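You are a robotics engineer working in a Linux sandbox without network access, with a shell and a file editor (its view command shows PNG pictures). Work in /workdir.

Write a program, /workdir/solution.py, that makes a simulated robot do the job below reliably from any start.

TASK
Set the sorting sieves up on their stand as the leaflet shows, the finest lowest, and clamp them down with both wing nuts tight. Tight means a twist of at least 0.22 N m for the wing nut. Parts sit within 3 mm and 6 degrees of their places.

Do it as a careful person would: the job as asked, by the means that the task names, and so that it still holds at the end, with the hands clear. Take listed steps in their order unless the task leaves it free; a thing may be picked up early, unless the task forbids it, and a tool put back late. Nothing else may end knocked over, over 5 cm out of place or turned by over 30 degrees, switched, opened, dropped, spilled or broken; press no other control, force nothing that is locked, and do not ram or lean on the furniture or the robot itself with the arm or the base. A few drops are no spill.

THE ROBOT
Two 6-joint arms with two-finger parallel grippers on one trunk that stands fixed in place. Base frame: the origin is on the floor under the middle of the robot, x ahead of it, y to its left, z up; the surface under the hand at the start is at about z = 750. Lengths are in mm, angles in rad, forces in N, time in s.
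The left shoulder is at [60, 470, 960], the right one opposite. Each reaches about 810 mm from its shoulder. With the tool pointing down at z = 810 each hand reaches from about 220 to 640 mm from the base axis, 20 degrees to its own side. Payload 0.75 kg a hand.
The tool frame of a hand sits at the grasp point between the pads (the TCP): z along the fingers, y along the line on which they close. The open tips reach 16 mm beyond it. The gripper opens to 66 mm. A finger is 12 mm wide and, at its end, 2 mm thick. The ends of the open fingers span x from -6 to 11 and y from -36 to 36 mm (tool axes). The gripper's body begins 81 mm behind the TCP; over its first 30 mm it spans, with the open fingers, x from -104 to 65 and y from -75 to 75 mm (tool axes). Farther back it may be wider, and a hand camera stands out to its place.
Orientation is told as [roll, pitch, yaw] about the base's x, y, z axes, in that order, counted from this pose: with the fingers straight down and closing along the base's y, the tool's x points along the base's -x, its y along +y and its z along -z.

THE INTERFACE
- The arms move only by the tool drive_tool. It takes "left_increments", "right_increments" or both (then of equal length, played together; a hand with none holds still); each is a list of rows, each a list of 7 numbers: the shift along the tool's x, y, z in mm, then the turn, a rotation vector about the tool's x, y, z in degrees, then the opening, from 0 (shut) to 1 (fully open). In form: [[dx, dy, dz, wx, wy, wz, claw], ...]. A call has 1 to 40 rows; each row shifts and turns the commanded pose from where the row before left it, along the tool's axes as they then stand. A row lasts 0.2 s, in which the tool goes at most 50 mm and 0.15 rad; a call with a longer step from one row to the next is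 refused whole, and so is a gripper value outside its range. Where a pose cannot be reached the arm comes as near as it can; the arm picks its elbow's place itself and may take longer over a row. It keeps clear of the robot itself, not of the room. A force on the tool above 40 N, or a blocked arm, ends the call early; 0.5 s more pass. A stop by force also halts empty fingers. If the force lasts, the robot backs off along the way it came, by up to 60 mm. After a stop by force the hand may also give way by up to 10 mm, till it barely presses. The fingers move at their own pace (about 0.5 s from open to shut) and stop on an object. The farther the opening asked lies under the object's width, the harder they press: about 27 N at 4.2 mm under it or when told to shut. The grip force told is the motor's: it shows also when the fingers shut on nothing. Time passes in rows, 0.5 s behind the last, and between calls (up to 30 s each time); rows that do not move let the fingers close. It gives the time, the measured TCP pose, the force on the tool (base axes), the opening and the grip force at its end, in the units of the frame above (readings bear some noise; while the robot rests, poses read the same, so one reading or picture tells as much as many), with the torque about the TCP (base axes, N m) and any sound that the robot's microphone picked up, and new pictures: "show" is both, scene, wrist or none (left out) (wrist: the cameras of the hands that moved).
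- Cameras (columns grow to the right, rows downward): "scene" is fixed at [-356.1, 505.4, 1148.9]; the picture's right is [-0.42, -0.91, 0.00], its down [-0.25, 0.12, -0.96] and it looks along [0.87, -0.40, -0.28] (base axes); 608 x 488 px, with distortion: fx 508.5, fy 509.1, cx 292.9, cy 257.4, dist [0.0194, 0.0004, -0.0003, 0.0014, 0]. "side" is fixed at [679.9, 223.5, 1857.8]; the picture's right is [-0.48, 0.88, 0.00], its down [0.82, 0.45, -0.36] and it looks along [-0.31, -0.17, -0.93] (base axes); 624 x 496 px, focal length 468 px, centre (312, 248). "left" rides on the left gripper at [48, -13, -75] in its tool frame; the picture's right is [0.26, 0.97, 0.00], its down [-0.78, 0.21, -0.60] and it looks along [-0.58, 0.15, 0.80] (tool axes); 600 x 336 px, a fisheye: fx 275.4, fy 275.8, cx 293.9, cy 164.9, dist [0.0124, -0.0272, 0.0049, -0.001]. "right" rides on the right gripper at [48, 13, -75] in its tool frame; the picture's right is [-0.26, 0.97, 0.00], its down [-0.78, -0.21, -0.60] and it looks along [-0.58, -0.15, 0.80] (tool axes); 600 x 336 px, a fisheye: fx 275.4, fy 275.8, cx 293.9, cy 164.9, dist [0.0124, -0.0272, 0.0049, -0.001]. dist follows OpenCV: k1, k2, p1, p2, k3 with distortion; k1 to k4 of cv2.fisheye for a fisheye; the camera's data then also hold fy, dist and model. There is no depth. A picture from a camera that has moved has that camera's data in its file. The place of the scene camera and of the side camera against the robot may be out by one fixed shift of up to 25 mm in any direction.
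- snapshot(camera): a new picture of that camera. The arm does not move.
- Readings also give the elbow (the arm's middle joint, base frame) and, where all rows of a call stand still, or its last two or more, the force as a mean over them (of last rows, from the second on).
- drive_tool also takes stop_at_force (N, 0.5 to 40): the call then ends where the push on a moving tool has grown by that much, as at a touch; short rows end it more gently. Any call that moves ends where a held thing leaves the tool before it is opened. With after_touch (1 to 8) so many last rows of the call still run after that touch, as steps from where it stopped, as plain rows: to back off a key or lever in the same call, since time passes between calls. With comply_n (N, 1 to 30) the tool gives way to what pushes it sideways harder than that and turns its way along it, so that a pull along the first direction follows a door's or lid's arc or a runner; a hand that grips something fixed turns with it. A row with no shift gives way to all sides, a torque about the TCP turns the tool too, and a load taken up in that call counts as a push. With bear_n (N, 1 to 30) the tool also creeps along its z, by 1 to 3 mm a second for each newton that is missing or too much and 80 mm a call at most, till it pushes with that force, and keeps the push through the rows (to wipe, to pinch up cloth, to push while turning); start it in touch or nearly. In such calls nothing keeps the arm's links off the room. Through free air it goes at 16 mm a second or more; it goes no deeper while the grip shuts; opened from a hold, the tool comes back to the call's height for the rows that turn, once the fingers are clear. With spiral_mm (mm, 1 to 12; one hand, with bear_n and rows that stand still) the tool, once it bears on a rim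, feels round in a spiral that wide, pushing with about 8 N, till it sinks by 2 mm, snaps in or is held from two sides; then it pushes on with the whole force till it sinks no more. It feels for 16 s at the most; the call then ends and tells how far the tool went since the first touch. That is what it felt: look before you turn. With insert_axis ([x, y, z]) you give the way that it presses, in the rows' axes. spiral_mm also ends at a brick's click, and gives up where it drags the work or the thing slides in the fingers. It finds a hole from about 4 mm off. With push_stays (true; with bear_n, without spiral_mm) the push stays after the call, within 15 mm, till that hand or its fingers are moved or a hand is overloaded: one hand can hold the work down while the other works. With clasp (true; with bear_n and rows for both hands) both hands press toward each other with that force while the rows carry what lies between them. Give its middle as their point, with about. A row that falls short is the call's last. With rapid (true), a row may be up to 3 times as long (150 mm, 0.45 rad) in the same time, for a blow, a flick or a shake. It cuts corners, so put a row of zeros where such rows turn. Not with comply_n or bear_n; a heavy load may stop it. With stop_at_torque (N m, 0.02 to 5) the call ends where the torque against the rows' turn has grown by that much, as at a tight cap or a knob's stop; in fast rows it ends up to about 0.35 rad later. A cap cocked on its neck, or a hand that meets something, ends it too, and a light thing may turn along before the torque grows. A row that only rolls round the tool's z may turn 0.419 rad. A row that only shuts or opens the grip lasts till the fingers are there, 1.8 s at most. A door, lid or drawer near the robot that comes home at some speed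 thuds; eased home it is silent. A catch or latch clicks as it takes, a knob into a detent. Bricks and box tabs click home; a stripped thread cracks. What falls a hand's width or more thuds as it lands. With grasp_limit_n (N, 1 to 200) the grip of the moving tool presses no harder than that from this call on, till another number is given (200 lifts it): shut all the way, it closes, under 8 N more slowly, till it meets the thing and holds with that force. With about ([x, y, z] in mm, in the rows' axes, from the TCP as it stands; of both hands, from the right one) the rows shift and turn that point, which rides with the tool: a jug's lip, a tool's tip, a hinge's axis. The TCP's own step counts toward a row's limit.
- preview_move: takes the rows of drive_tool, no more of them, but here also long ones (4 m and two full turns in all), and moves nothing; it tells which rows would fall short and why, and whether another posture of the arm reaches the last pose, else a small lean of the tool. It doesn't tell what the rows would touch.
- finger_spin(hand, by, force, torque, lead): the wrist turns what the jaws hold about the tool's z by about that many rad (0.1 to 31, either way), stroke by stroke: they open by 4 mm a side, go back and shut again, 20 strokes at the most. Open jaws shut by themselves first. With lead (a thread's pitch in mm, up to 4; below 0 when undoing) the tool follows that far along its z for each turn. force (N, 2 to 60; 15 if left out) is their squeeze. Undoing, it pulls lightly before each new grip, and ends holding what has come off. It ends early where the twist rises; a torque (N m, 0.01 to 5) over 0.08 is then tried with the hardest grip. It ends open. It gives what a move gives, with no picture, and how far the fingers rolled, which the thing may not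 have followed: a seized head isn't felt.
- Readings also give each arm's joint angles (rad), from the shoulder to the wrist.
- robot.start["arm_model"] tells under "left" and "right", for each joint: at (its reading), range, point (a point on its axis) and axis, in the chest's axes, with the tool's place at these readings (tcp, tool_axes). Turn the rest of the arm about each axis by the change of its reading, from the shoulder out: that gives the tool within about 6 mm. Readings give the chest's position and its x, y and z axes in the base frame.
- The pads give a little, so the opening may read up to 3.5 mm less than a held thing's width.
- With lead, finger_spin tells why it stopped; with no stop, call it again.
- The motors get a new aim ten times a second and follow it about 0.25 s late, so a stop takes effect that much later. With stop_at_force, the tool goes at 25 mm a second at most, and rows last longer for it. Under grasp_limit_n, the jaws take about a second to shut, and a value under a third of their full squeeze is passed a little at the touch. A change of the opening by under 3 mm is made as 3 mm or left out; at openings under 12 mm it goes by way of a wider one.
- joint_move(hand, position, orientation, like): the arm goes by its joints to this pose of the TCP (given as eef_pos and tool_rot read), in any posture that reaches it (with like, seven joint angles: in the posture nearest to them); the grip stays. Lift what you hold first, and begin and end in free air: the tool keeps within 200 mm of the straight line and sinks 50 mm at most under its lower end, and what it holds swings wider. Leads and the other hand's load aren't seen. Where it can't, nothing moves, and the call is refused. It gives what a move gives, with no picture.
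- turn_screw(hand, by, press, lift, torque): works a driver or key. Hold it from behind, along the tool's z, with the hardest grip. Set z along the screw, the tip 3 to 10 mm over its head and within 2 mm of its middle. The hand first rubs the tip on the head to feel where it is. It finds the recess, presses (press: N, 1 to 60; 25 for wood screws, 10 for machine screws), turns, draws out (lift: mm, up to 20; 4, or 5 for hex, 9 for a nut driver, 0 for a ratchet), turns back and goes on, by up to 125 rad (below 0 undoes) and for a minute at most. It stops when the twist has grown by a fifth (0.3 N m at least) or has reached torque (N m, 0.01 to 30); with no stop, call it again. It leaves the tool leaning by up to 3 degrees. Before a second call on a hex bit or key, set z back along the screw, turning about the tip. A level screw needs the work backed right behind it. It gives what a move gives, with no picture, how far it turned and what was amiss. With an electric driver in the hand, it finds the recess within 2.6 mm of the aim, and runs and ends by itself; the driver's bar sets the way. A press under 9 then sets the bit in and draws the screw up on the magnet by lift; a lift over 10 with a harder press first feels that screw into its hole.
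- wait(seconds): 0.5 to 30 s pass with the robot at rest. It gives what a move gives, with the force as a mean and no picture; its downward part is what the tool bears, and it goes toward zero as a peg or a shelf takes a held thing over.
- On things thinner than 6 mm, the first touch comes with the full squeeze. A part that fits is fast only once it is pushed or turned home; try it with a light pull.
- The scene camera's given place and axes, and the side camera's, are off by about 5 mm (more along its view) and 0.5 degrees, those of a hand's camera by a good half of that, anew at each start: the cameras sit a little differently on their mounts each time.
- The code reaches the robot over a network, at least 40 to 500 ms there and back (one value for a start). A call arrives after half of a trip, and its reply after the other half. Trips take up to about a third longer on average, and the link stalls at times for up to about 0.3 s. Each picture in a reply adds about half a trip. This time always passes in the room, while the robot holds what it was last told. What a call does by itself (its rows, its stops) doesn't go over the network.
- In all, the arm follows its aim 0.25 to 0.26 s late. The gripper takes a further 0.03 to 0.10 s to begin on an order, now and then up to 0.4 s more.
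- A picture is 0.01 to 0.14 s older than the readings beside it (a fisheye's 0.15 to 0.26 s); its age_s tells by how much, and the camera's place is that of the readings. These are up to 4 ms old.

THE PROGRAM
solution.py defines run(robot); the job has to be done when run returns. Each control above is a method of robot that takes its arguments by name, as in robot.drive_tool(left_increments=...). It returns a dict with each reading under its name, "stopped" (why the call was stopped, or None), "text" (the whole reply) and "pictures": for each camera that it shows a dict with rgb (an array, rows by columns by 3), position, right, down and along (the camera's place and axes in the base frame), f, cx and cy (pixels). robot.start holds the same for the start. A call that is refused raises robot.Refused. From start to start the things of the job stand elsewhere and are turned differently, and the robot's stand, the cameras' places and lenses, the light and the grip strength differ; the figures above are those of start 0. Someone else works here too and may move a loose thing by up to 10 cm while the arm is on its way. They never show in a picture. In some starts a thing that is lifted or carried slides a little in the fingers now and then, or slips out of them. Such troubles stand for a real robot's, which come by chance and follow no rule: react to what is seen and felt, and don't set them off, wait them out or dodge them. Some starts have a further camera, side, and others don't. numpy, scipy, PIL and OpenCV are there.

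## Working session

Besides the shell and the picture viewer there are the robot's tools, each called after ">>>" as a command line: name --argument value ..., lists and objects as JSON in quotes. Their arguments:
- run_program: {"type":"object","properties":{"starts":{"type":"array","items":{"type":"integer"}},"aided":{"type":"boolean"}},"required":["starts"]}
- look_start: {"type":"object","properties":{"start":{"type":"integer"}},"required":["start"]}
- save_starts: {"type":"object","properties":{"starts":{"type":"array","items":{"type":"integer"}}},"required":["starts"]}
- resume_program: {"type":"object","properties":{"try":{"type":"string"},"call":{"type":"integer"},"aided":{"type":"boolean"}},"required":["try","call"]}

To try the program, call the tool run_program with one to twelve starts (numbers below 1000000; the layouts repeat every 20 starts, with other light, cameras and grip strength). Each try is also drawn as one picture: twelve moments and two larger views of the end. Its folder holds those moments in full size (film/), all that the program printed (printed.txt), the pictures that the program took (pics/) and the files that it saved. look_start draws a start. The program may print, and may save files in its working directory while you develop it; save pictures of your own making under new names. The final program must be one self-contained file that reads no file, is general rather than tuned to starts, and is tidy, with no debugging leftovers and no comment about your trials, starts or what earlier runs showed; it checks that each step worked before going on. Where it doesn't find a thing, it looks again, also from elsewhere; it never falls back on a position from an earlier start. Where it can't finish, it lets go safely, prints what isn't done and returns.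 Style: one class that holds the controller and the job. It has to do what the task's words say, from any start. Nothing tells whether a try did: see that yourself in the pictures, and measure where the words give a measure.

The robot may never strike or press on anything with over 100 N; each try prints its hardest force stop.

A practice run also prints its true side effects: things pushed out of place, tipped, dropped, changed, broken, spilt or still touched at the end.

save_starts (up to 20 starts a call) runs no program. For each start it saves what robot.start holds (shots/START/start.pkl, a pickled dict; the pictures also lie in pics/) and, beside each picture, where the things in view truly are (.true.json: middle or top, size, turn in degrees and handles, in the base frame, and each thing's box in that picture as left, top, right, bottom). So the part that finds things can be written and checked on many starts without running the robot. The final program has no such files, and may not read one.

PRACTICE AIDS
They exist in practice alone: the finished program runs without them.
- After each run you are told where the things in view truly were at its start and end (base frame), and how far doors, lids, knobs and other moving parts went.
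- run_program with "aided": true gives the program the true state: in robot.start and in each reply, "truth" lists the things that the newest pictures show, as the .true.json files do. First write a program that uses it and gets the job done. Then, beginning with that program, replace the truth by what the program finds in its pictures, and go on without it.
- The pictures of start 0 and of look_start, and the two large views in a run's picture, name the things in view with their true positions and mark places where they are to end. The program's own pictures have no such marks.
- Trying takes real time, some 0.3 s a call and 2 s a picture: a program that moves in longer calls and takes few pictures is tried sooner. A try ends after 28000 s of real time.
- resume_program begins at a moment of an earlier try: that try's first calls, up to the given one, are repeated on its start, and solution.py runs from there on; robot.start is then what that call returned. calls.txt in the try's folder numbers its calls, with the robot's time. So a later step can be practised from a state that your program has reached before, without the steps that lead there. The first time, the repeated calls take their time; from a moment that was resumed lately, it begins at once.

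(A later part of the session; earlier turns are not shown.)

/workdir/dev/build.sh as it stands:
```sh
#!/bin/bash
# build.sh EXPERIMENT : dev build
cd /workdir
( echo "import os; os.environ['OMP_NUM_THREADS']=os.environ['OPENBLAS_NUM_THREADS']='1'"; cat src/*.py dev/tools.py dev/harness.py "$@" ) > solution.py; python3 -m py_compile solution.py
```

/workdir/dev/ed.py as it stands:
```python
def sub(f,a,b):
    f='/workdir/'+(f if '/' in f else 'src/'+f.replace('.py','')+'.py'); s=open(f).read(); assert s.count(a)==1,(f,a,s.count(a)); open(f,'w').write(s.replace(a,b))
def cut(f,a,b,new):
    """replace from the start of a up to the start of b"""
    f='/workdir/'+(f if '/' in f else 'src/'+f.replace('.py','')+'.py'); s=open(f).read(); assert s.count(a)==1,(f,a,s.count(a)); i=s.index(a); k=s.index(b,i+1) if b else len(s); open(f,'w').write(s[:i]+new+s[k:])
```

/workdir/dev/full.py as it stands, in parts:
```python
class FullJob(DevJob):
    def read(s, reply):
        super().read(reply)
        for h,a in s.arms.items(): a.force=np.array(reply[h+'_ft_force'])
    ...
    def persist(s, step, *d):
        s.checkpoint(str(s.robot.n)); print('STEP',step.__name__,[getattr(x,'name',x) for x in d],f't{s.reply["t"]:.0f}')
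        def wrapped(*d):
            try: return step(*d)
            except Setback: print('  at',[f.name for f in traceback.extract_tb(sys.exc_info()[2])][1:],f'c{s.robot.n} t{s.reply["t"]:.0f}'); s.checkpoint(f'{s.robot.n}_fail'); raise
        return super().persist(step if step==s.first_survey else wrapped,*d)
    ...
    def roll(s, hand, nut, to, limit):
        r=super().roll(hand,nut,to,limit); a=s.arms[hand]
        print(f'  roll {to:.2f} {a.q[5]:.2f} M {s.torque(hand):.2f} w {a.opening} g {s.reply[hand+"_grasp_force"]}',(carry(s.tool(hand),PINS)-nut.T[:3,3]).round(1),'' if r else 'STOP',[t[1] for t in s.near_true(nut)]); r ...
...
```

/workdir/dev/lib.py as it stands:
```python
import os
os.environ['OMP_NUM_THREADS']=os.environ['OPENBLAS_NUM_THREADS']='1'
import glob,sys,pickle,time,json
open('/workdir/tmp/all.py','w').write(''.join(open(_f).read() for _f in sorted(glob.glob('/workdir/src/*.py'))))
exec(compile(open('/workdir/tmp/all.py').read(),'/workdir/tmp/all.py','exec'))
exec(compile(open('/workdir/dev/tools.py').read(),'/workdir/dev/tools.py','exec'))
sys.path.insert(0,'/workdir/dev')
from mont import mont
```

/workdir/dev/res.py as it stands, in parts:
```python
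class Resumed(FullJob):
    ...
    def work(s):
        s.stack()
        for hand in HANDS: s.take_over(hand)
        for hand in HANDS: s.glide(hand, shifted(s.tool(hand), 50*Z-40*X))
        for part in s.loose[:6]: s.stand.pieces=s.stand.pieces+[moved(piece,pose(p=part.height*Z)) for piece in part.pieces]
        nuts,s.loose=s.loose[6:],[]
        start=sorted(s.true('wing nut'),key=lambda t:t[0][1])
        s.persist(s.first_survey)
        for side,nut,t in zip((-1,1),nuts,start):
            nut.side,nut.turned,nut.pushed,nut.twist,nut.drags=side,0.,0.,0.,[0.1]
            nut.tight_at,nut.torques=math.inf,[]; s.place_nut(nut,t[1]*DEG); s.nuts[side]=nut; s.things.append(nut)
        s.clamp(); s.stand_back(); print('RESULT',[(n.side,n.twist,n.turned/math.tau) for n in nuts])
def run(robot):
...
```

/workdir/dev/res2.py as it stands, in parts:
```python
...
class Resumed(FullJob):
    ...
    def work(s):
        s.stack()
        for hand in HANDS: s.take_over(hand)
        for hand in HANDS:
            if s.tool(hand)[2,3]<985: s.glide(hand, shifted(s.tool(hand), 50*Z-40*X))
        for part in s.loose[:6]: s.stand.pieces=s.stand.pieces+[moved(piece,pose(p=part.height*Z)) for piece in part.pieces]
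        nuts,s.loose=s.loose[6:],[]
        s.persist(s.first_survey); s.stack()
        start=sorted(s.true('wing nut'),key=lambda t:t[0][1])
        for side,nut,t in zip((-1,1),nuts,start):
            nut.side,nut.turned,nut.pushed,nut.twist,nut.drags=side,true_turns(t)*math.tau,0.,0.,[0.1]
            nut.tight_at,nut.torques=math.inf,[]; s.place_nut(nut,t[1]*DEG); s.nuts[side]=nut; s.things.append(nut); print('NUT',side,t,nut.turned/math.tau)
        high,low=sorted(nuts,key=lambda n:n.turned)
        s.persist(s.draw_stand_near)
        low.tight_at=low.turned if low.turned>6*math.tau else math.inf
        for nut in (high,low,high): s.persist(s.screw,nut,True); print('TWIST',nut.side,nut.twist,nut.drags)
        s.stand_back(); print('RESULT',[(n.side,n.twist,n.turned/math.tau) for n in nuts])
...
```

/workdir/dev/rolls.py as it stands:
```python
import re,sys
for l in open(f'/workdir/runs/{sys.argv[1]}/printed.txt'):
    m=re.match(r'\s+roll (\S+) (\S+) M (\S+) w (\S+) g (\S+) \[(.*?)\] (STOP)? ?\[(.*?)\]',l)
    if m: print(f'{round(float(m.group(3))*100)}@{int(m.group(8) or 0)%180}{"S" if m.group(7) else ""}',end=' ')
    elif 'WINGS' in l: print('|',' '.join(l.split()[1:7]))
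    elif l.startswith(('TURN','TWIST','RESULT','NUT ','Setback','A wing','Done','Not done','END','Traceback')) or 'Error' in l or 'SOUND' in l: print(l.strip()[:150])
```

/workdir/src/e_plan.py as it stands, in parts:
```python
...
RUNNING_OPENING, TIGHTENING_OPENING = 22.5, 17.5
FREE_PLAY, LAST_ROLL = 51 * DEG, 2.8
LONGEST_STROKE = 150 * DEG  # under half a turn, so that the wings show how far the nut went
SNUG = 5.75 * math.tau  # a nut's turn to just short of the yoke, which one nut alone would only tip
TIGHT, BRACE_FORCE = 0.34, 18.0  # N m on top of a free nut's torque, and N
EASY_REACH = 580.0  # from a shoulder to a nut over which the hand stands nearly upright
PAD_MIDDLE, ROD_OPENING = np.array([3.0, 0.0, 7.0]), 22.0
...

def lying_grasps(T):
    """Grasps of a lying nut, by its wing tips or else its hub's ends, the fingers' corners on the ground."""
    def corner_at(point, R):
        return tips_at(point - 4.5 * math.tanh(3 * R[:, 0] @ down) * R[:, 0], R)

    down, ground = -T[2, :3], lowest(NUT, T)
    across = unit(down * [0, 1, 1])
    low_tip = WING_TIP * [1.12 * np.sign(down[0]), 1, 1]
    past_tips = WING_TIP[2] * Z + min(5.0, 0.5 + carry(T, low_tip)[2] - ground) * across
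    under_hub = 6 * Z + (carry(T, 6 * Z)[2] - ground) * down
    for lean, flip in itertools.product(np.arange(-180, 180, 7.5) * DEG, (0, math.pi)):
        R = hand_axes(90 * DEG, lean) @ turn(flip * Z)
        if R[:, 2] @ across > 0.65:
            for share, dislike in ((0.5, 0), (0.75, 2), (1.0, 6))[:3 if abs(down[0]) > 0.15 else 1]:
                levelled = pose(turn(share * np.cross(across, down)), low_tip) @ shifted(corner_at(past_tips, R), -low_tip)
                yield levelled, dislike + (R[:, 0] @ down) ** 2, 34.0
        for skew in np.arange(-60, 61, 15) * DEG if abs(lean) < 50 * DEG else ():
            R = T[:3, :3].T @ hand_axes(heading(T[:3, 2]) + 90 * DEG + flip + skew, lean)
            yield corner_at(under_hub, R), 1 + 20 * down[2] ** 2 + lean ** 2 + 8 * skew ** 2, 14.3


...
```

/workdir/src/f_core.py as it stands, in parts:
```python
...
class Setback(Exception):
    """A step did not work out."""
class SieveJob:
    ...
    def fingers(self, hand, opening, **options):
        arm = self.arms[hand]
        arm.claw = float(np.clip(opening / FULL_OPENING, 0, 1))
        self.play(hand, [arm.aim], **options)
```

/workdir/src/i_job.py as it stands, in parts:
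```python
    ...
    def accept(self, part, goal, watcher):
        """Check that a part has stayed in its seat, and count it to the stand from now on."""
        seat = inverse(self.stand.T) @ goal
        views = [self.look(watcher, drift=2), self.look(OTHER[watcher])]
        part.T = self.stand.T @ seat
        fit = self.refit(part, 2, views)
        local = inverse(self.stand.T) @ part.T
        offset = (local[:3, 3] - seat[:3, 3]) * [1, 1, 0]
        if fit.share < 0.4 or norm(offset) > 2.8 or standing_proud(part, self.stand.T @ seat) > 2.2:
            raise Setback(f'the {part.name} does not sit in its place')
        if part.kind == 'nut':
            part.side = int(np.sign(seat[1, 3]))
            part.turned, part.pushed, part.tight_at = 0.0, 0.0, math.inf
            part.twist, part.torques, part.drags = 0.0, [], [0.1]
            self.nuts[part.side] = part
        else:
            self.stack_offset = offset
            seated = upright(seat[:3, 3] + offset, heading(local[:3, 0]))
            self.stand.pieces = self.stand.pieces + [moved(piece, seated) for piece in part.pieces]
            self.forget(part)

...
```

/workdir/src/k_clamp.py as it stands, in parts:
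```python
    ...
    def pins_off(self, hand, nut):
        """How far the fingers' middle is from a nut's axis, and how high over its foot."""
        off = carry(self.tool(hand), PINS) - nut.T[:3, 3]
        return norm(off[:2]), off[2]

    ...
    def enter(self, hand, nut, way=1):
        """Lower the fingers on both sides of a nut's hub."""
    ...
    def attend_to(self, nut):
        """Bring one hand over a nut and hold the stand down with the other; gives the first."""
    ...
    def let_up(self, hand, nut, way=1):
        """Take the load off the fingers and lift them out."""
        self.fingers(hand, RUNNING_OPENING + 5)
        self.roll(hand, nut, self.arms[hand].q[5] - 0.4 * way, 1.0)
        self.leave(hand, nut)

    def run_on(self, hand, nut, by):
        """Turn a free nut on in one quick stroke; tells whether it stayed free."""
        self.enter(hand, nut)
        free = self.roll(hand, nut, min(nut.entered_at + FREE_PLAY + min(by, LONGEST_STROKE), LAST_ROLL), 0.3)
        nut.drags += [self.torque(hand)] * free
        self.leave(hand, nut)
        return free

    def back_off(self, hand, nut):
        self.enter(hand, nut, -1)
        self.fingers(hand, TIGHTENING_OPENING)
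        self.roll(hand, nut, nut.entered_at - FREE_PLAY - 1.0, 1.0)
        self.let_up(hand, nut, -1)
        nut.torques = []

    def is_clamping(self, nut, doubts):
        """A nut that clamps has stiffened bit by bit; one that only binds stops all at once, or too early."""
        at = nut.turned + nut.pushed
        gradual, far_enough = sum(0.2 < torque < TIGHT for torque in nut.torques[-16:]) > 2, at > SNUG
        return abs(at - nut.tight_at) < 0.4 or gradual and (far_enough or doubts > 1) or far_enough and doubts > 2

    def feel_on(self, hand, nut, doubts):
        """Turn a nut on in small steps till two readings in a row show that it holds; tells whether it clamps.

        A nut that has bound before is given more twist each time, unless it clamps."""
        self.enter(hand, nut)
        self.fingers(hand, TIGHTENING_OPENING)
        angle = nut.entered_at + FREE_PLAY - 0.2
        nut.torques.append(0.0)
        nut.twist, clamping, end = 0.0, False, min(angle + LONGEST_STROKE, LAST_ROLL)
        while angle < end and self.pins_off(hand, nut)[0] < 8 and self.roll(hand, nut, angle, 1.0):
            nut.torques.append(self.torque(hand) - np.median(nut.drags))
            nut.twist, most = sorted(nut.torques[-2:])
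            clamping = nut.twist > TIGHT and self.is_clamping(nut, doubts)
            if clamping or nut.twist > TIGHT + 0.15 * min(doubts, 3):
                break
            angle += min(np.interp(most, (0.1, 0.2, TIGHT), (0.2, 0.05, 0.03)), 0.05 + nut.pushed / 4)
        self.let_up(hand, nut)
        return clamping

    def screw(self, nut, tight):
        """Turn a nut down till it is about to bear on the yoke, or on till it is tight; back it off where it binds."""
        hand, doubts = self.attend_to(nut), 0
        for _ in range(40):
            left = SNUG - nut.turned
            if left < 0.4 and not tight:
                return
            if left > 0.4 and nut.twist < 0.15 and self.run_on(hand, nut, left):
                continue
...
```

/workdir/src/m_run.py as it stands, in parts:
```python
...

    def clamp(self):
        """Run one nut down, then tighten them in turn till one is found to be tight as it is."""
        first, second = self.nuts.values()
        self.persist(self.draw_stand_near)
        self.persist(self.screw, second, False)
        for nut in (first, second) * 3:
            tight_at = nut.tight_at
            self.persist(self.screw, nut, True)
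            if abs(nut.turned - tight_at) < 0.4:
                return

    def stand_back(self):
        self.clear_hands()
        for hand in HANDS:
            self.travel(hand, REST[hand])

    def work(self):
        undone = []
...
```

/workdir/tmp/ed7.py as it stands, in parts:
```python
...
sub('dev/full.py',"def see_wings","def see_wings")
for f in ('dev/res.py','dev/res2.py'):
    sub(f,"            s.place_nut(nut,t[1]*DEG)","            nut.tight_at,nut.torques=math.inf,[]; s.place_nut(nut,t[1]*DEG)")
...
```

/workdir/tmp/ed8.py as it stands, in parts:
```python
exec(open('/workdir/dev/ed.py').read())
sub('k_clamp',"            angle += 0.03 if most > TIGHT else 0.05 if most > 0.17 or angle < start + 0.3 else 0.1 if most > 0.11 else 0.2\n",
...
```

```bash
cd /workdir; cat > tmp/ed9.py <<'EOF'
exec(open('/workdir/dev/ed.py').read())
cut('k_clamp',"    def back_off(self, hand, nut):",None,'''    def back_off(self, hand, nut):
        nut.rise, nut.tight_at = [], math.inf
        self.enter(hand, nut, -1)
        self.fingers(hand, TIGHTENING_OPENING)
        self.roll(hand, nut, nut.entered_at - FREE_PLAY - 1.0, 1.0)
        self.let_up(hand, nut, -1)

    def feel_on(self, hand, nut, binds):
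        """Turn a nut on in small steps till two readings in a row show that it holds; tells whether it clamps.

        A nut that clamps has stiffened bit by bit. One that stops all at once only binds, and one that stiffens
        too early may do so; they are given more twist each time."""
        self.enter(hand, nut)
        self.fingers(hand, TIGHTENING_OPENING)
        angle = nut.entered_at + FREE_PLAY - 0.2
        end, torque, nut.twist, clamps = min(angle + LONGEST_STROKE, LAST_ROLL), 0.0, 0.0, False
        while angle < end and self.pins_off(hand, nut)[0] < 8 and self.roll(hand, nut, angle, 1.0):
            before, torque = torque, self.torque(hand) - np.median(nut.drags)
            nut.twist = min(before, torque)
            if torque < TIGHT:
                nut.rise.append(torque)
            gradual = sum(earlier > ASKED_TWIST for earlier in nut.rise[-12:]) > 2
            far_enough = nut.turned + nut.pushed > SNUG or binds == MOST_BINDS
            clamps = nut.twist > TIGHT and (is_as_tightened(nut) or gradual and far_enough)
            if clamps or nut.twist > TIGHT + 0.15 * binds:
                break
            angle += min(np.interp(max(before, torque), (0.1, 0.2, TIGHT), (0.2, 0.05, 0.03)), 0.05 + nut.pushed / 4)
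        self.let_up(hand, nut)
        return clamps

    def screw(self, nut, tight):
        """Turn a nut down till it is about to bear on the yoke, or on till it clamps; back it off where it binds."""
        hand, binds = self.attend_to(nut), 0
        for _ in range(40):
            left = SNUG - nut.turned
            if left < 0.4 and not tight:
                return
            if left > 0.4 and nut.twist < 0.15 and self.run_on(hand, nut, left):
                continue
            if self.feel_on(hand, nut, binds):
                nut.tight_at = nut.turned
                return
            if nut.twist > TIGHT:
                print(f'A wing nut binds after {nut.turned / math.tau:.1f} turns.')
                if binds == MOST_BINDS:
                    return
                binds += 1
                self.back_off(hand, nut)
        raise Setback('the wing nut does not come tight')

    def slacken(self, nut):
        """Undo a nut till the yoke can lie level."""
        hand = self.attend_to(nut)
        for _ in range(10):
            if nut.turned > SNUG + 0.5:
                self.back_off(hand, nut)
''')
sub('e_plan',"TIGHT, BRACE_FORCE = 0.34, 18.0  # N m on top of a free nut's torque, and N\n",
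"ASKED_TWIST, TIGHT = 0.22, 0.34  # N m on top of a free nut's torque\nMOST_BINDS, BRACE_FORCE = 3, 18.0\n")
sub('e_plan','''def lying_grasps(T):''','''def is_as_tightened(nut):
    """Whether a nut stands where it was last found to clamp."""
    return abs(nut.turned + nut.pushed - nut.tight_at) < 0.4


def lying_grasps(T):''')
sub('i_job',"part.twist, part.torques, part.drags","part.twist, part.rise, part.drags")
cut('m_run',"    def clamp(self):","    def stand_back",'''    def clamp(self):
        """Run one nut down, then tighten them in turn till one proves tight as it is; level the yoke if one binds."""
        nut, other = self.nuts.values()
        self.persist(self.draw_stand_near)
        self.persist(self.screw, other, False)
        for attempt in range(8):
            tight_at = nut.tight_at
            self.persist(self.screw, nut, True)
            if abs(nut.turned - tight_at) < 0.4 and is_as_tightened(nut) and is_as_tightened(other):
                return
            if attempt < 5 and not is_as_tightened(nut) and other.turned > SNUG + 1:
                self.persist(self.slacken, other)
            else:
                nut, other = other, nut
        raise Setback('the wing nuts do not both clamp')

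''')
for f in ('dev/res.py','dev/res2.py'): sub(f,"nut.torques=","nut.rise=")
sub('dev/res2.py',"""        s.persist(s.draw_stand_near)
""","")
cut('dev/res2.py',"        for nut in (high,low,high)","        s.stand_back()","        s.nuts={n.side:n for n in (high,low)}; s.clamp()\n")
sub('dev/res2.py',"0.,0.,[0.1]","0.,0.,[0.12]*15")
EOF
python3 tmp/ed9.py && bash dev/build.sh dev/full.py dev/res2.py && sed -n 1,30p dev/res2.py | cut -c1-170
```

```text
def true_turns(t):
    ok=[x for x in np.arange(-1,9,0.02) if round(919.15-x)==t[0][2] and round(909.8-x)==t[3][0] and round(928.54-x)==t[3][1]]
    return float(np.mean(ok)) if ok else 919.15-t[0][2]
class Resumed(FullJob):
    def stack(s):
        print('  STACK',[(t['name'][:6],t['centre'],t['tilt'],round(t['yaw']),t['foot_top_z']) for t in s.robot.truth or [] if any(w in t['name'] for w in ('pan','fine','
    def see_wings(s,hand,nut):
        super().see_wings(hand,nut); s.stack()
    def work(s):
        s.stack()
        for hand in HANDS: s.take_over(hand)
        for hand in HANDS:
            if s.tool(hand)[2,3]<985: s.glide(hand, shifted(s.tool(hand), 50*Z-40*X))
        for part in s.loose[:6]: s.stand.pieces=s.stand.pieces+[moved(piece,pose(p=part.height*Z)) for piece in part.pieces]
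        nuts,s.loose=s.loose[6:],[]
        s.persist(s.first_survey); s.stack()
        start=sorted(s.true('wing nut'),key=lambda t:t[0][1])
        for side,nut,t in zip((-1,1),nuts,start):
            nut.side,nut.turned,nut.pushed,nut.twist,nut.drags=side,true_turns(t)*math.tau,0.,0.,[0.12]*15
            nut.tight_at,nut.rise=math.inf,[]; s.place_nut(nut,t[1]*DEG); s.nuts[side]=nut; s.things.append(nut); print('NUT',side,t,nut.turned/math.tau)
        high,low=sorted(nuts,key=lambda n:n.turned)
        low.tight_at=low.turned if low.turned>6*math.tau else math.inf
        s.nuts={n.side:n for n in (high,low)}; s.clamp()
        s.stand_back(); print('RESULT',[(n.side,n.twist,n.turned/math.tau) for n in nuts])
def run(robot):
    try: j=Resumed(Counted(robot,0)); j.work(); print('END',j.robot.n,j.reply['t'])
    except Exception: traceback.print_exc(file=sys.stdout); j.checkpoint('crash')
    print(' '*3000)
```

>>> resume_program --try "038_start219" --call 848 --aided true

```text
start 219: the program ran to its end; ended at 3395 s after 1325 calls; force stops 0; side effects: sv base is still touched; picture: runs/043_start219/film.png
truly, at the start (base frame, mm): catch pan middle [480.0, -275.0, 776.0], turned -90.0 degrees; fine sieve middle [375.0, 125.0, 776.0], turned -65.0 degrees; medium sieve middle [335.0, -161.0, 776.0], turned 87.0 degrees; coarse sieve middle [480.0, 235.0, 776.0], turned -15.0 degrees; sieve lid middle [329.0, 253.0, 774.0], turned 100.0 degrees; clamp yoke middle [360.0, -20.0, 764.0], turned -90.0 degrees; wing nut middle [485.0, -160.0, 768.0], turned -90.0 degrees; wing nut middle [393.0, -245.0, 766.0], turned 58.0 degrees; sieve board middle [425.0, -20.0, 754.0], turned -90.0 degrees; sieve stand middle [475.0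, -20.0, 838.0], turned -90.0 degrees; cord lock plunger middle [583.0, 120.0, 754.0], turned 10.0 degrees; cord lock plunger middle [586.0, 96.0, 754.0], turned 163.0 degrees; cord lock plunger middle [584.0, 142.0, 754.0], turned -132.0 degrees; cord lock plunger middle [597.0, 125.0, 754.0], turned -162.0 degrees; cord lock barrel middle [595.0, 61.0, 758.0], turned 119.0 degrees; cord lock barrel middle [602.0, 87.0, 758.0], turned -33.0 degrees
truly, at the end (base frame, mm): catch pan middle [463.0, -18.0, 789.0], turned -52.0 degrees; fine sieve middle [464.0, -17.0, 817.0], turned 50.0 degrees; medium sieve middle [463.0, -19.0, 845.0], turned -85.0 degrees; coarse sieve middle [463.0, -18.0, 873.0], turned 53.0 degrees; sieve lid middle [463.0, -17.0, 899.0], turned -160.0 degrees; clamp yoke middle [463.0, -16.0, 899.0], turned -97.0 degrees; wing nut middle [457.0, -74.0, 913.0], turned -5.0 degrees; wing nut middle [469.0, 41.0, 913.0], turned -84.0 degrees; sieve board middle [420.0, -16.0, 754.0], turned -90.0 degrees; sieve stand middle [463.0, -17.0, 838.0], turned -96.0 degrees; cord lock plunger middle [585.0, 46.0, 754.0], turned -74.0 degrees; cord lock plunger middle [577.0, 62.0, 754.0], turned -98.0 degrees; cord lock plunger middle [585.0, 75.0, 754.0], turned -100.0 degrees; cord lock barrel middle [595.0, 61.0, 758.0], turned 119.0 degrees; cord lock barrel middle [608.0, 45.0, 758.0], turned 121.0 degrees; cord lock plunger middle [586.0, 96.0, 754.0], turned 163.0 degrees
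```

```bash
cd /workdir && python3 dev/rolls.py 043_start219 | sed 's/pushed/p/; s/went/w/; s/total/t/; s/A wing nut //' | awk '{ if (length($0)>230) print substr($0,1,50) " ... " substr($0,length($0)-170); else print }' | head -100
```

```text
NUT -1 ([474, -77, 914], -171, 0, [904, 923]) 5.470000000000005
NUT 1 ([475, 39, 912], -19, 0, [903, 922]) 6.850000000000006
TURN 1 left lean 16.0 q2 0.89
| p 0 w 0 t 6.85
TURN -1 right lean 12.0 q2 0.99
| p 0 w -1 t 5.47
-5@9S | p 1 w 1 t 5.47
18@9 29@9 52@8 81@8 -17@8 | p 0 w 1 t 5.47
binds after 5.5 turns.
-26@72 8@92 | p -57 w -83 t 5.24
17@92 16@90 11@87 14@85 15@82 17@79 14@76 15@72 18@66 18@60 12@52 17@42 15@31 15@19 22@8 16@176 24@165 20@155 21@145 22@133 -12@133 | p 131 w 138 t 5.62
24@95 | p 45 w 39 t 5.73
18@92 21@90 17@87 22@85 20@82 23@80 18@76 19@72 17@66 17@60 19@51 20@41 21@29 22@18 22@6 100@1 95@1 -8@1 | p 88 w 93 t 5.99
binds after 6.0 turns.
-19@66 12@66 | p -57 w -65 t 5.81
14@62 20@60 11@57 14@55 15@55 8@54 14@54 11@53 18@51 14@48 17@47 18@46 -12@46 | p 43 w 20 t 5.87
4@46 13@46 15@45 18@43 21@40 22@38 18@34 18@30 24@24 20@17 25@9 35@1 51@1 60@1 72@1 111@1 138@1 -12@1 | p 48 w 45 t 5.99
binds after 6.0 turns.
-19@64 9@64 | p -57 w -62 t 5.82
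19@63 16@61 16@58 17@55 14@53 11@50 17@47 19@43 17@38 23@32 20@24 32@13 20@10 21@7 75@1 105@1 136@1 -11@1 | p 62 w 63 t 5.99
binds after 6.0 turns.
TURN 1 left lean 16.0 q2 0.88
| p 0 w -2 t 6.85
-29@46 6@46 | p -57 w -63 t 6.67
-19@107 5@107 | p -57 w -61 t 6.50
-20@172 8@172 | p -57 w -67 t 6.32
-57@37 5@37 | p -57 w -45 t 6.19
-17@37 8@37 | p -57 w -1 t 6.19
-67@94 8@94 | p -56 w -57 t 6.03
-21@158 9@158 | p -57 w -63 t 5.86
-16@36 13@37 | p -57 w -58 t 5.69
TURN -1 right lean 12.0 q2 1.00
| p 0 w -1 t 5.99
11@1 13@1 56@1 98@1 -10@1 | p 0 w 0 t 5.99
binds after 6.0 turns.
-16@67 13@67 | p -57 w -64 t 5.81
14@63 15@60 14@58 3@36 12@36 8@36 15@36 14@35 10@30 -1@13S -9@13 | p 24 w 52 t 5.96
5@1 12@1 13@1 15@1 17@1 31@1 59@1 74@1 96@0 -11@1 | p 8 w 12 t 5.99
binds after 6.0 turns.
-18@65 10@66 | p -57 w -65 t 5.81
12@64 10@61 15@58 17@55 12@53 17@50 14@46 15@42 14@37 13@31 17@22 10@11 58@0 109@0 140@0 -8@0 | p 56 w 65 t 5.99
binds after 6.0 turns.
-18@64 13@64 | p -57 w -63 t 5.81
14@60 12@57 14@54 10@51 5@38 9@38 9@38 9@38 12@37 12@34 12@33 12@31 15@31 -13@31 | p 55 w 33 t 5.91
10@31 13@31 8@28 5@20 12@20 9@20 16@14 17@11 15@6 25@0 115@0 156@0 -11@0 | p 31 w 30 t 5.99
binds after 6.0 turns.
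TURN 1 left lean 16.0 q2 0.89
| p 0 w 0 t 5.69
15@26 14@26 12@26 6@20 12@20 13@19 13@16 14@11 14@6 17@0 17@173 16@163 17@153 19@142 26@131 38@124 31@122 35@120 36@117 40@115 44@113 44@111 45@109 49@108 53@106 -17@106 | p 104 w 110 t 6.00
TURN -1 right lean 12.0 q2 1.01
| p 0 w -1 t 5.99
11@0 72@0 114@179 -14@179 | p 0 w 0 t 5.99
binds after 6.0 turns.
-15@66 11@66 | p -57 w -65 t 5.81
14@65 21@62 10@60 14@60 8@60 13@60 15@59 9@59 9@58 -9@58 | p 16 w 8 t 5.83
15@51 22@49 21@47 19@45 18@42 18@40 18@36 16@32 21@27 23@21 28@12 30@7 34@2 34@0 62@179 66@179 -9@179 | p 48 w 59 t 5.99
binds after 6.0 turns.
-22@65 9@65 | p -57 w -65 t 5.81
16@62 20@60 16@56 17@54 21@51 18@49 19@45 20@41 19@36 21@30 24@22 25@12 34@4 33@1 45@179 51@179 87@179 107@178 -9@178 | p 60 w 65 t 5.99
binds after 6.0 turns.
-16@68 10@68 | p -57 w -69 t 5.80
9@60 16@59 15@57 20@55 18@52 23@49 19@46 19@42 17@37 16@31 0@25S -11@26 | p 32 w 43 t 5.92
9@26 12@26 11@26 13@26 14@25 16@25 22@25 20@21 28@16 29@10 30@5 32@0 57@178 81@178 79@178 113@178 123@178 -10@178 | p 41 w 27 t 5.99
binds after 6.0 turns.
TURN 1 left lean 16.0 q2 0.89
| p 0 w 1 t 6.00
-20@165 10@165 | p -57 w -62 t 5.83
TURN -1 right lean 12.0 q2 1.04
| p 0 w -1 t 5.99
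14@178 11@178 43@178 70@178 82@178 -15@178 | p 0 w -1 t 5.99
binds after 6.0 turns.
-17@65 11@65 | p -57 w -66 t 5.81
11@55 13@54 9@52 15@50 15@47 11@45 18@41 12@38 16@33 12@28 22@20 17@9 29@178 57@178 59@178 92@178 111@177 -8@177 | p 63 w 67 t 5.99
binds after 6.0 turns.
-14@66 13@66 | p -57 w -67 t 5.81
11@59 13@57 12@54 15@52 14@49 9@46 17@43 18@39 17@33 16@27 19@18 18@7 40@177 67@177 67@177 70@177 93@177 119@177 -7@177 | p 61 w 67 t 5.99
binds after 6.0 turns.
-10@72 11@72 | p -57 w -75 t 5.79
11@70 16@67 13@64 13@61 15@59 14@56 10@53 10@49 14@41 18@35 -1@28S -10@27 | p 32 w 44 t 5.91
9@27 12@27 11@27 19@25 9@23 9@23 13@23 10@22 15@21 18@21 18@21 19@21 11@21 -17@21 | p 54 w 1 t 5.91
9@27 15@27 12@27 12@11 14@11 10@11 9@11 16@11 13@11 10@11 14@11 13@11 -12@11 | p 43 w 16 t 5.95
16@11 16@10 19@8 20@7 23@4 21@2 21@178 85@177 65@177 82@177 99@177 100@177 -11@177 | p 16 w 13 t 5.99
binds after 6.0 turns.
TURN 1 left lean 16.0 q2 0.91
| p 0 w -0 t 5.83
3@164 13@164 13@162 15@159 12@157 9@154 21@151 17@147 9@134 13@134 28@128 36@121 39@119 35@117 35@114 40@112 41@110 39@108 47@106 45@104 50@103 28@102 46@102 47@101 50@100 -13@100 | p 64 w 66 t 6.01
TURN -1 right lean 11.0 q2 1.02
| p 0 w -0 t 5.99
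12@177 22@177 44@177 63@177 86@177 -13@177 | p 0 w -0 t 5.99
binds after 6.0 turns.
-12@64 8@64 | p -57 w -67 t 5.80
15@57 18@56 13@53 15@52 17@49 15@47 10@47 16@47 12@47 8@46 8@45 14@45 -8@45 | p 43 w 18 t 5.85
14@45 16@45 19@45 19@44 22@41 20@38 19@35 19@32 20@27 25@20 29@12 -3@6S -8@6 | p 37 w 40 t 5.97
12@6 14@6 15@6 10@177 11@177 15@177 15@177 5@177S -8@177 | p 8 w 9 t 5.99
14@177 15@177 32@177 120@176 138@176 -9@176 | p 0 w 1 t 5.99
binds after 6.0 turns.
-15@59 8@59 | p -57 w -62 t 5.82
17@54 9@54 9@54 -2@51 16@51 13@49 15@49 17@47 19@42 19@37 16@37 18@36 17@35 -13@36 | p 55 w 24 t 5.88
11@36 18@36 26@34 23@32 24@30 21@28 22@25 26@20 22@15 31@10 25@7 12@3S -11@3 | p 30 w 31 t 5.97
16@3 8@3 8@176 12@176 12@176 70@176 111@176 141@175 -12@176 | p 4 w 7 t 5.99
```

```bash
cd /workdir; grep -E "roll.* M (0\.[5-9]|1\.)" runs/043_start219/printed.txt | sed 's/  */ /g' | awk 'NR%3==0' | head -16; grep -n "look#" runs/043_start219/printed.txt | sed -n '8,14p' | cut -c1-90; tail -5 runs/043_start219/printed.txt | cut -c1-200; ls runs/038_start215/film runs/036_start102; du -sh runs/043_start219; head -12 dev/show.py | cut -c1-200
```

```text
 roll 1.59 1.57 M 1.00 w 19.9 g 8.9 [-0.9 0.3 11.8] [1]
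 roll 1.61 1.60 M 0.60 w 19.6 g 12.5 [-4.1 -0.5 11.8] [1]
 roll 1.70 1.66 M 1.38 w 20.8 g 18.8 [-4.4 -0.5 11.9] [1]
 roll 1.71 1.67 M 1.36 w 20.6 g 18.7 [-3.8 0.1 12.4] [1]
 roll -1.59 -1.60 M 0.59 w 19.3 g 10.5 [ 0.6 0.6 11.6] [1]
 roll 1.57 1.56 M 0.58 w 16.3 g 33.2 [-1.6 0.1 14.7] [0]
 roll 1.66 1.63 M 1.15 w 18.8 g 10.0 [-3.6 -1.1 14.1] [0]
 roll -1.66 -1.67 M 0.72 w 15.9 g 32.7 [ 0.3 0.9 12.7] [0]
 roll 1.61 1.59 M 0.66 w 17.4 g 10.2 [-3. -0.2 13.4] [-1]
 roll 1.71 1.68 M 1.07 w 19.5 g 11.7 [-5.7 -0.6 13.1] [-2]
 roll 1.71 1.69 M 0.79 w 19.8 g 12.4 [-3.7 0.7 11.2] [-2]
 roll -1.54 -1.56 M 0.70 w 18.6 g 7.9 [-0.1 0.5 12.8] [-2]
 roll 1.71 1.69 M 0.59 w 19.6 g 16.4 [-4.5 0.7 11.5] [-2]
 roll 1.65 1.62 M 0.67 w 19.2 g 5.6 [-4. -0.9 11.3] [-3]
 roll 1.74 1.71 M 0.93 w 21.9 g 14.0 [-5.4 -0.3 11.3] [-3]
 roll -1.46 -1.48 M 0.65 w 19.6 g 8.3 [-1.4 0.2 15.1] [-3]
60:   look#18 c83 t1728 right see_wings 0.67/516 [-0.   0.2 -0.4 -0.4  2.   0.8]
71:   look#19 c93 t1743 right see_wings 0.57/380 [-1.2 -0.3 -0.6 -1.2 -0.3  1.5]
100:   look#20 c122 t1776 right see_wings 0.60/427 [ 2.3 -0.1  0.3  0.3  3.6 -1.6]
109:   look#21 c130 t1788 right see_wings 0.62/364 [-0.2  0.5  0.7  1.5 -1.2  1.4]
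135:   look#22 c155 t1817 right see_wings 0.65/521 [ 0.7 -0.7  0.   0.4  2.2 -0.2]
148:   look#23 c167 t1834 right see_wings 0.59/370 [-0.8  0.3 -0.1 -0.2 -2.8 -1.8]
172:   look#24 c190 t1858 right see_wings 0.67/372 [ 0.8  0.1 -0.7 -1.4  1.6 -0.6]
  File "solution.py", line 1997, in clamp
    raise Setback('the wing nuts do not both clamp')
<run_path>.Setback: the wing nuts do not both clamp
CHECKPOINT crash 1325
                                                                                                                                                                                                        
runs/036_start102:

runs/038_start215/film:
00_0s.png
01_39s.png
02_102s.png
03_180s.png
04_254s.png
05_363s.png
06_539s.png
07_744s.png
08_966s.png
09_1194s.png
10_1395s.png
11_1552s.png
202M	runs/043_start219
# show.py RUN "[idx]" cols scale [crop: thing-name-or-tip radius] [raw]
exec(open('/workdir/dev/lib.py').read())
run=glob.glob('/workdir/runs/'+sys.argv[1]+'*')[0]; ims=[]; sc=float(sys.argv[4])
for i in eval(sys.argv[2]):
    if not os.path.exists(f'{run}/v/{i:03d}.pkl'): continue
    d=pickle.load(open(f'{run}/v/{i:03d}.pkl','rb')); v=d['view']; v.rgb=v.rgb.astype(np.float32); crop=None
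    if len(sys.argv)>6:
        w=sys.argv[5]
        p=carry(d['tools'][w],FINGERTIP) if w in HANDS else eval(w) if w[0]=='[' else carry([t for t in d['things'] if w.rstrip('01') in t.name][int(w[-1]) if w[-1] in '01' else 0].T,[0,0,8])
        crop=(p,int(sys.argv[6]))
    shown=[] if 'raw' in sys.argv else list(d['things'])
    if 'palm' in sys.argv:
```

View /workdir/runs/038_start215/film.png

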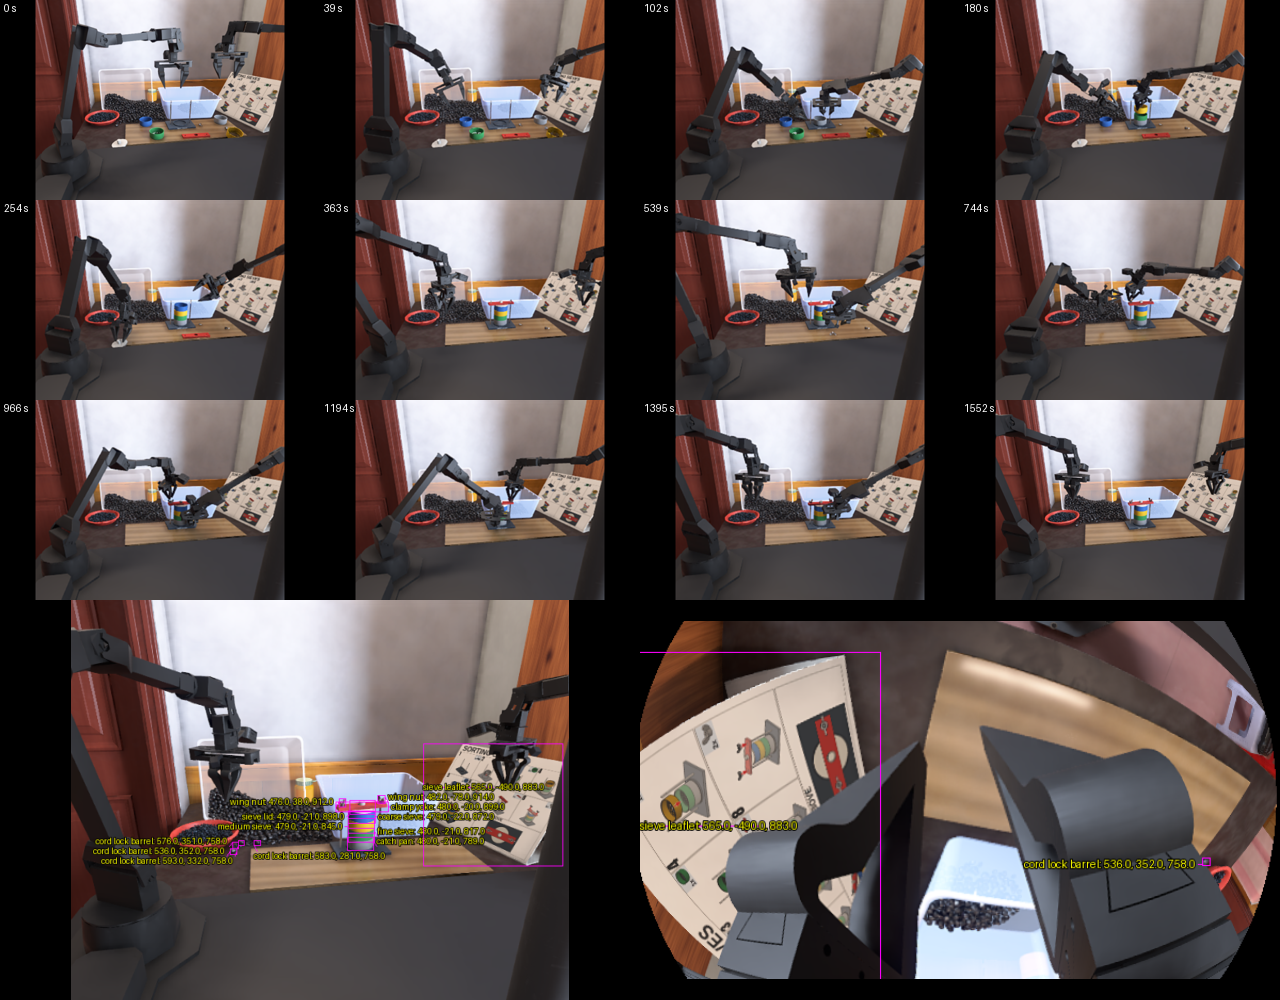

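```bash
cd /workdir && sed -n 12,30p dev/show.py | cut -c1-160; python3 dev/show.py 043_start219 "[17,19,22,23,25,42]" 3 4 nut0 50 raw; ls runs/038_start215/pics | tail -24 | tr '\n' ' '; ls -t tmp/*.png | head -2
```

```text
    if 'palm' in sys.argv:
        o=OTHER[v.hand]; shown=[Record(pieces=p,T=T) for p,T in hand_solids(o,d['tools'][o],d['arms'][o].opening)]; v.hands=v.hands[:2]; d['things']=shown
    im=overlay(v,shown,d['things'],sc,crop); cv2.putText(im,f"{i} {v.hand} {d['tag']}",(5,15),0,0.5,(0,255,255),1); ims.append(im)
mont(ims,int(sys.argv[3]),'/workdir/tmp/m.png')
842_left.json 842_left.png 843_right.json 843_right.png 846_left.json 846_left.png 847_right.json 847_right.png 851_left.json 851_left.png 852_right.json 852_right.png 855_left.json 855_left.png 856_right.json 856_right.png 858_right.json 858_right.png 861_left.json 861_left.png 868_right.json 868_right.png 884_right.json 884_right.png tmp/m.png
tmp/b.png
```

View /workdir/tmp/m.png

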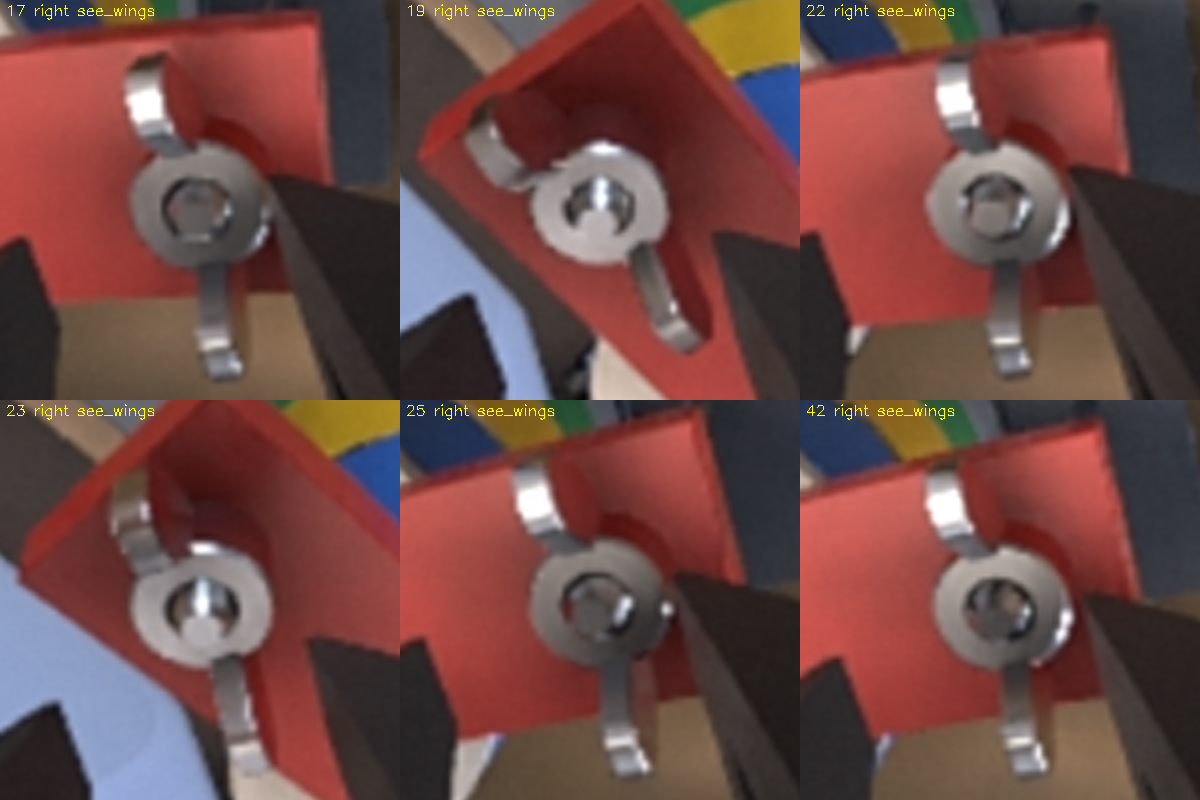

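```bash
cd /workdir && ls runs/038_start215/pics/*right.png | tail -16 | xargs -n1 basename | tr '\n' ' '; python3 - <<'EOF'
import glob,cv2,numpy as np,os
fs=sorted(glob.glob('/workdir/runs/038_start215/pics/*right.png'),key=lambda f:int(os.path.basename(f).split('_')[0]))
fs=[f for f in fs if not 835<int(os.path.basename(f).split('_')[0])<860][-9:]
ims=[]
for f in fs:
    im=cv2.imread(f)[120:336,200:420]; im=cv2.resize(im,None,fx=1.6,fy=1.6); cv2.putText(im,os.path.basename(f),(5,15),0,0.5,(0,255,255),1); ims.append(im)
cv2.imwrite('/workdir/tmp/m.png',np.vstack([np.hstack(ims[i:i+3]) for i in (0,3,6)]))
EOF
```

```text
670_right.png 678_right.png 687_right.png 702_right.png 712_right.png 816_right.png 826_right.png 832_right.png 839_right.png 843_right.png 847_right.png 852_right.png 856_right.png 858_right.png 868_right.png 884_right.png 
```

View /workdir/tmp/m.png

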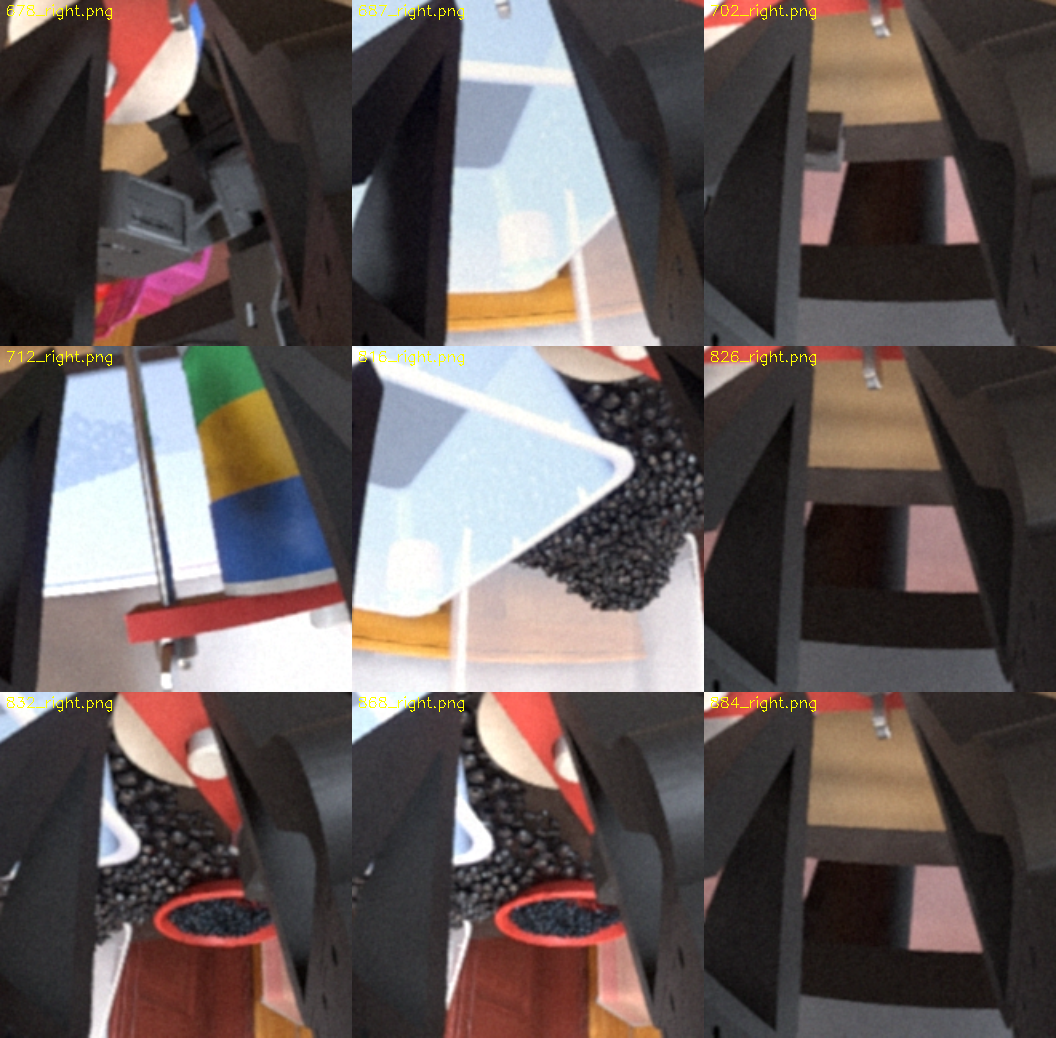

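```bash
cd /workdir; cat > tmp/t_blip.py <<'EOF'
import re,glob,numpy as np
for f in sorted(glob.glob('/workdir/runs/03[3457]*/printed.txt')):
    eng={};side=None;seq=[];tot=0;out=[];small=False;yaw0=0;stops=[]
    for l in open(f):
        if l.startswith('TURN'): side=int(l.split()[1]);seq=[]
        m=re.search(r'total (\S+).*\], (-?\d+), \d+, \[',l)
        if m and 'WINGS' in l:
            tot=float(m.group(1)); yaw0=int(m.group(2)); eng.setdefault(side,yaw0%180); seq=[]
        m=re.match(r'\s+roll (\S+) (\S+) M (\S+) w (\S+) g (\S+) \[(.*?)\] (STOP)? ?\[(-?\d+)\]',l)
        if m and float(m.group(4))<26:
            y=int(m.group(8)); t=tot+((yaw0-y+10)%180-10)/360
            if m.group(7): stops.append(f'{side:+d}:{t:.2f}@{y%180}'); continue
            seq.append((float(m.group(3)),y%180,t))
            if len(seq)>2 and seq[-2][0]>seq[-1][0]+0.13 and seq[-2][0]>seq[-3][0]+0.1: out.append(f'{side:+d}:M{seq[-2][0]}@{seq[-2][1]} t{seq[-2][2]:.2f}')
    if eng: print(f.split('/')[-2][:3]+f.split('/')[-2][9:],eng,out,'stops',' '.join(stops[:9]))
EOF
python3 tmp/t_blip.py | cut -c1-220
```

```text
03342 {1: 137, -1: 132} [] stops -1:6.17@74 -1:6.31@28 +1:6.08@110 -1:6.33@21
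03343 {1: 45} [] stops 
03345 {-1: 167, 1: 176} ['-1:M0.26@28 t5.89'] stops +1:6.01@173 +1:6.03@167 +1:6.06@155 +1:6.11@137 +1:6.12@136 +1:6.12@136 +1:6.12@136 +1:6.12@136 +1:6.12@136
03346 {1: 135, -1: 121} ['-1:M0.58@74 t6.13', '-1:M0.68@63 t6.16', '-1:M1.18@37 t6.23'] stops -1:6.15@67 -1:6.19@53 -1:6.22@44 +1:6.03@126
03347 {1: 135, -1: 121} [] stops 
03348 {1: 149, -1: 116} [] stops 
03349 {-1: 137, 1: 17} ['+1:M0.25@162 t6.09'] stops +1:6.09@163 +1:6.11@157 +1:6.19@124 -1:5.87@3 -1:6.16@76 -1:6.19@75 -1:6.27@48 -1:6.26@39 -1:5.81@33
03350 {1: 45, -1: 134} [] stops -1:5.91@170 -1:6.11@97 -1:6.14@88 +1:6.05@27 -1:6.15@81
03351 {-1: 168, 1: 48} ['+1:M0.62@176 t6.14', '+1:M0.64@161 t6.18'] stops +1:6.07@18 +1:6.16@168 +1:6.17@165 +1:6.19@159 +1:6.19@154 -1:6.03@159 +1:6.21@150
03452 {1: 45, -1: 103} [] stops +1:6.05@29
03453 {1: 179, -1: 14} ['+1:M0.29@17 t5.95'] stops -1:6.04@0 +1:5.89@36 +1:6.05@162
03454 {-1: 151, 1: 56} [] stops +1:5.95@73
03455 {1: 165, -1: 136} [] stops +1:5.98@175
03456 {1: 145, -1: 118} ['+1:M0.38@40 t5.79'] stops 
03458 {1: 163, -1: 165} [] stops +1:5.95@179
03459 {1: 136, -1: 175} ['-1:M1.1@112 t6.20'] stops -1:5.93@28 +1:6.01@132
03461 {1: 15, -1: 130} [] stops 
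03468 {1: 120, -1: 118} [] stops -1:5.82@2 -1:5.96@128
037102 {1: 132, -1: 131} [] stops -1:6.15@83 +1:5.93@158
037103 {1: 78, -1: 133} [] stops 
037106 {1: 132, -1: 130} [] stops +1:5.99@133
037112 {1: 139, -1: 136} [] stops +1:5.97@148
037113 {1: 165, -1: 16} [] stops -1:6.04@2
037114 {-1: 118, 1: 59} [] stops 
037115 {1: 137, -1: 132} [] stops 
037116 {1: 145, -1: 116} [] stops -1:6.21@39 +1:5.92@173 +1:5.96@159
037117 {1: 151, -1: 133} ['-1:M0.72@63 t6.19'] stops 
037118 {1: 136, -1: 158} [] stops 
037119 {1: 137, -1: 177} ['-1:M0.55@48 t6.37'] stops -1:6.08@155
037122 {1: 28, -1: 138} [] stops 
```

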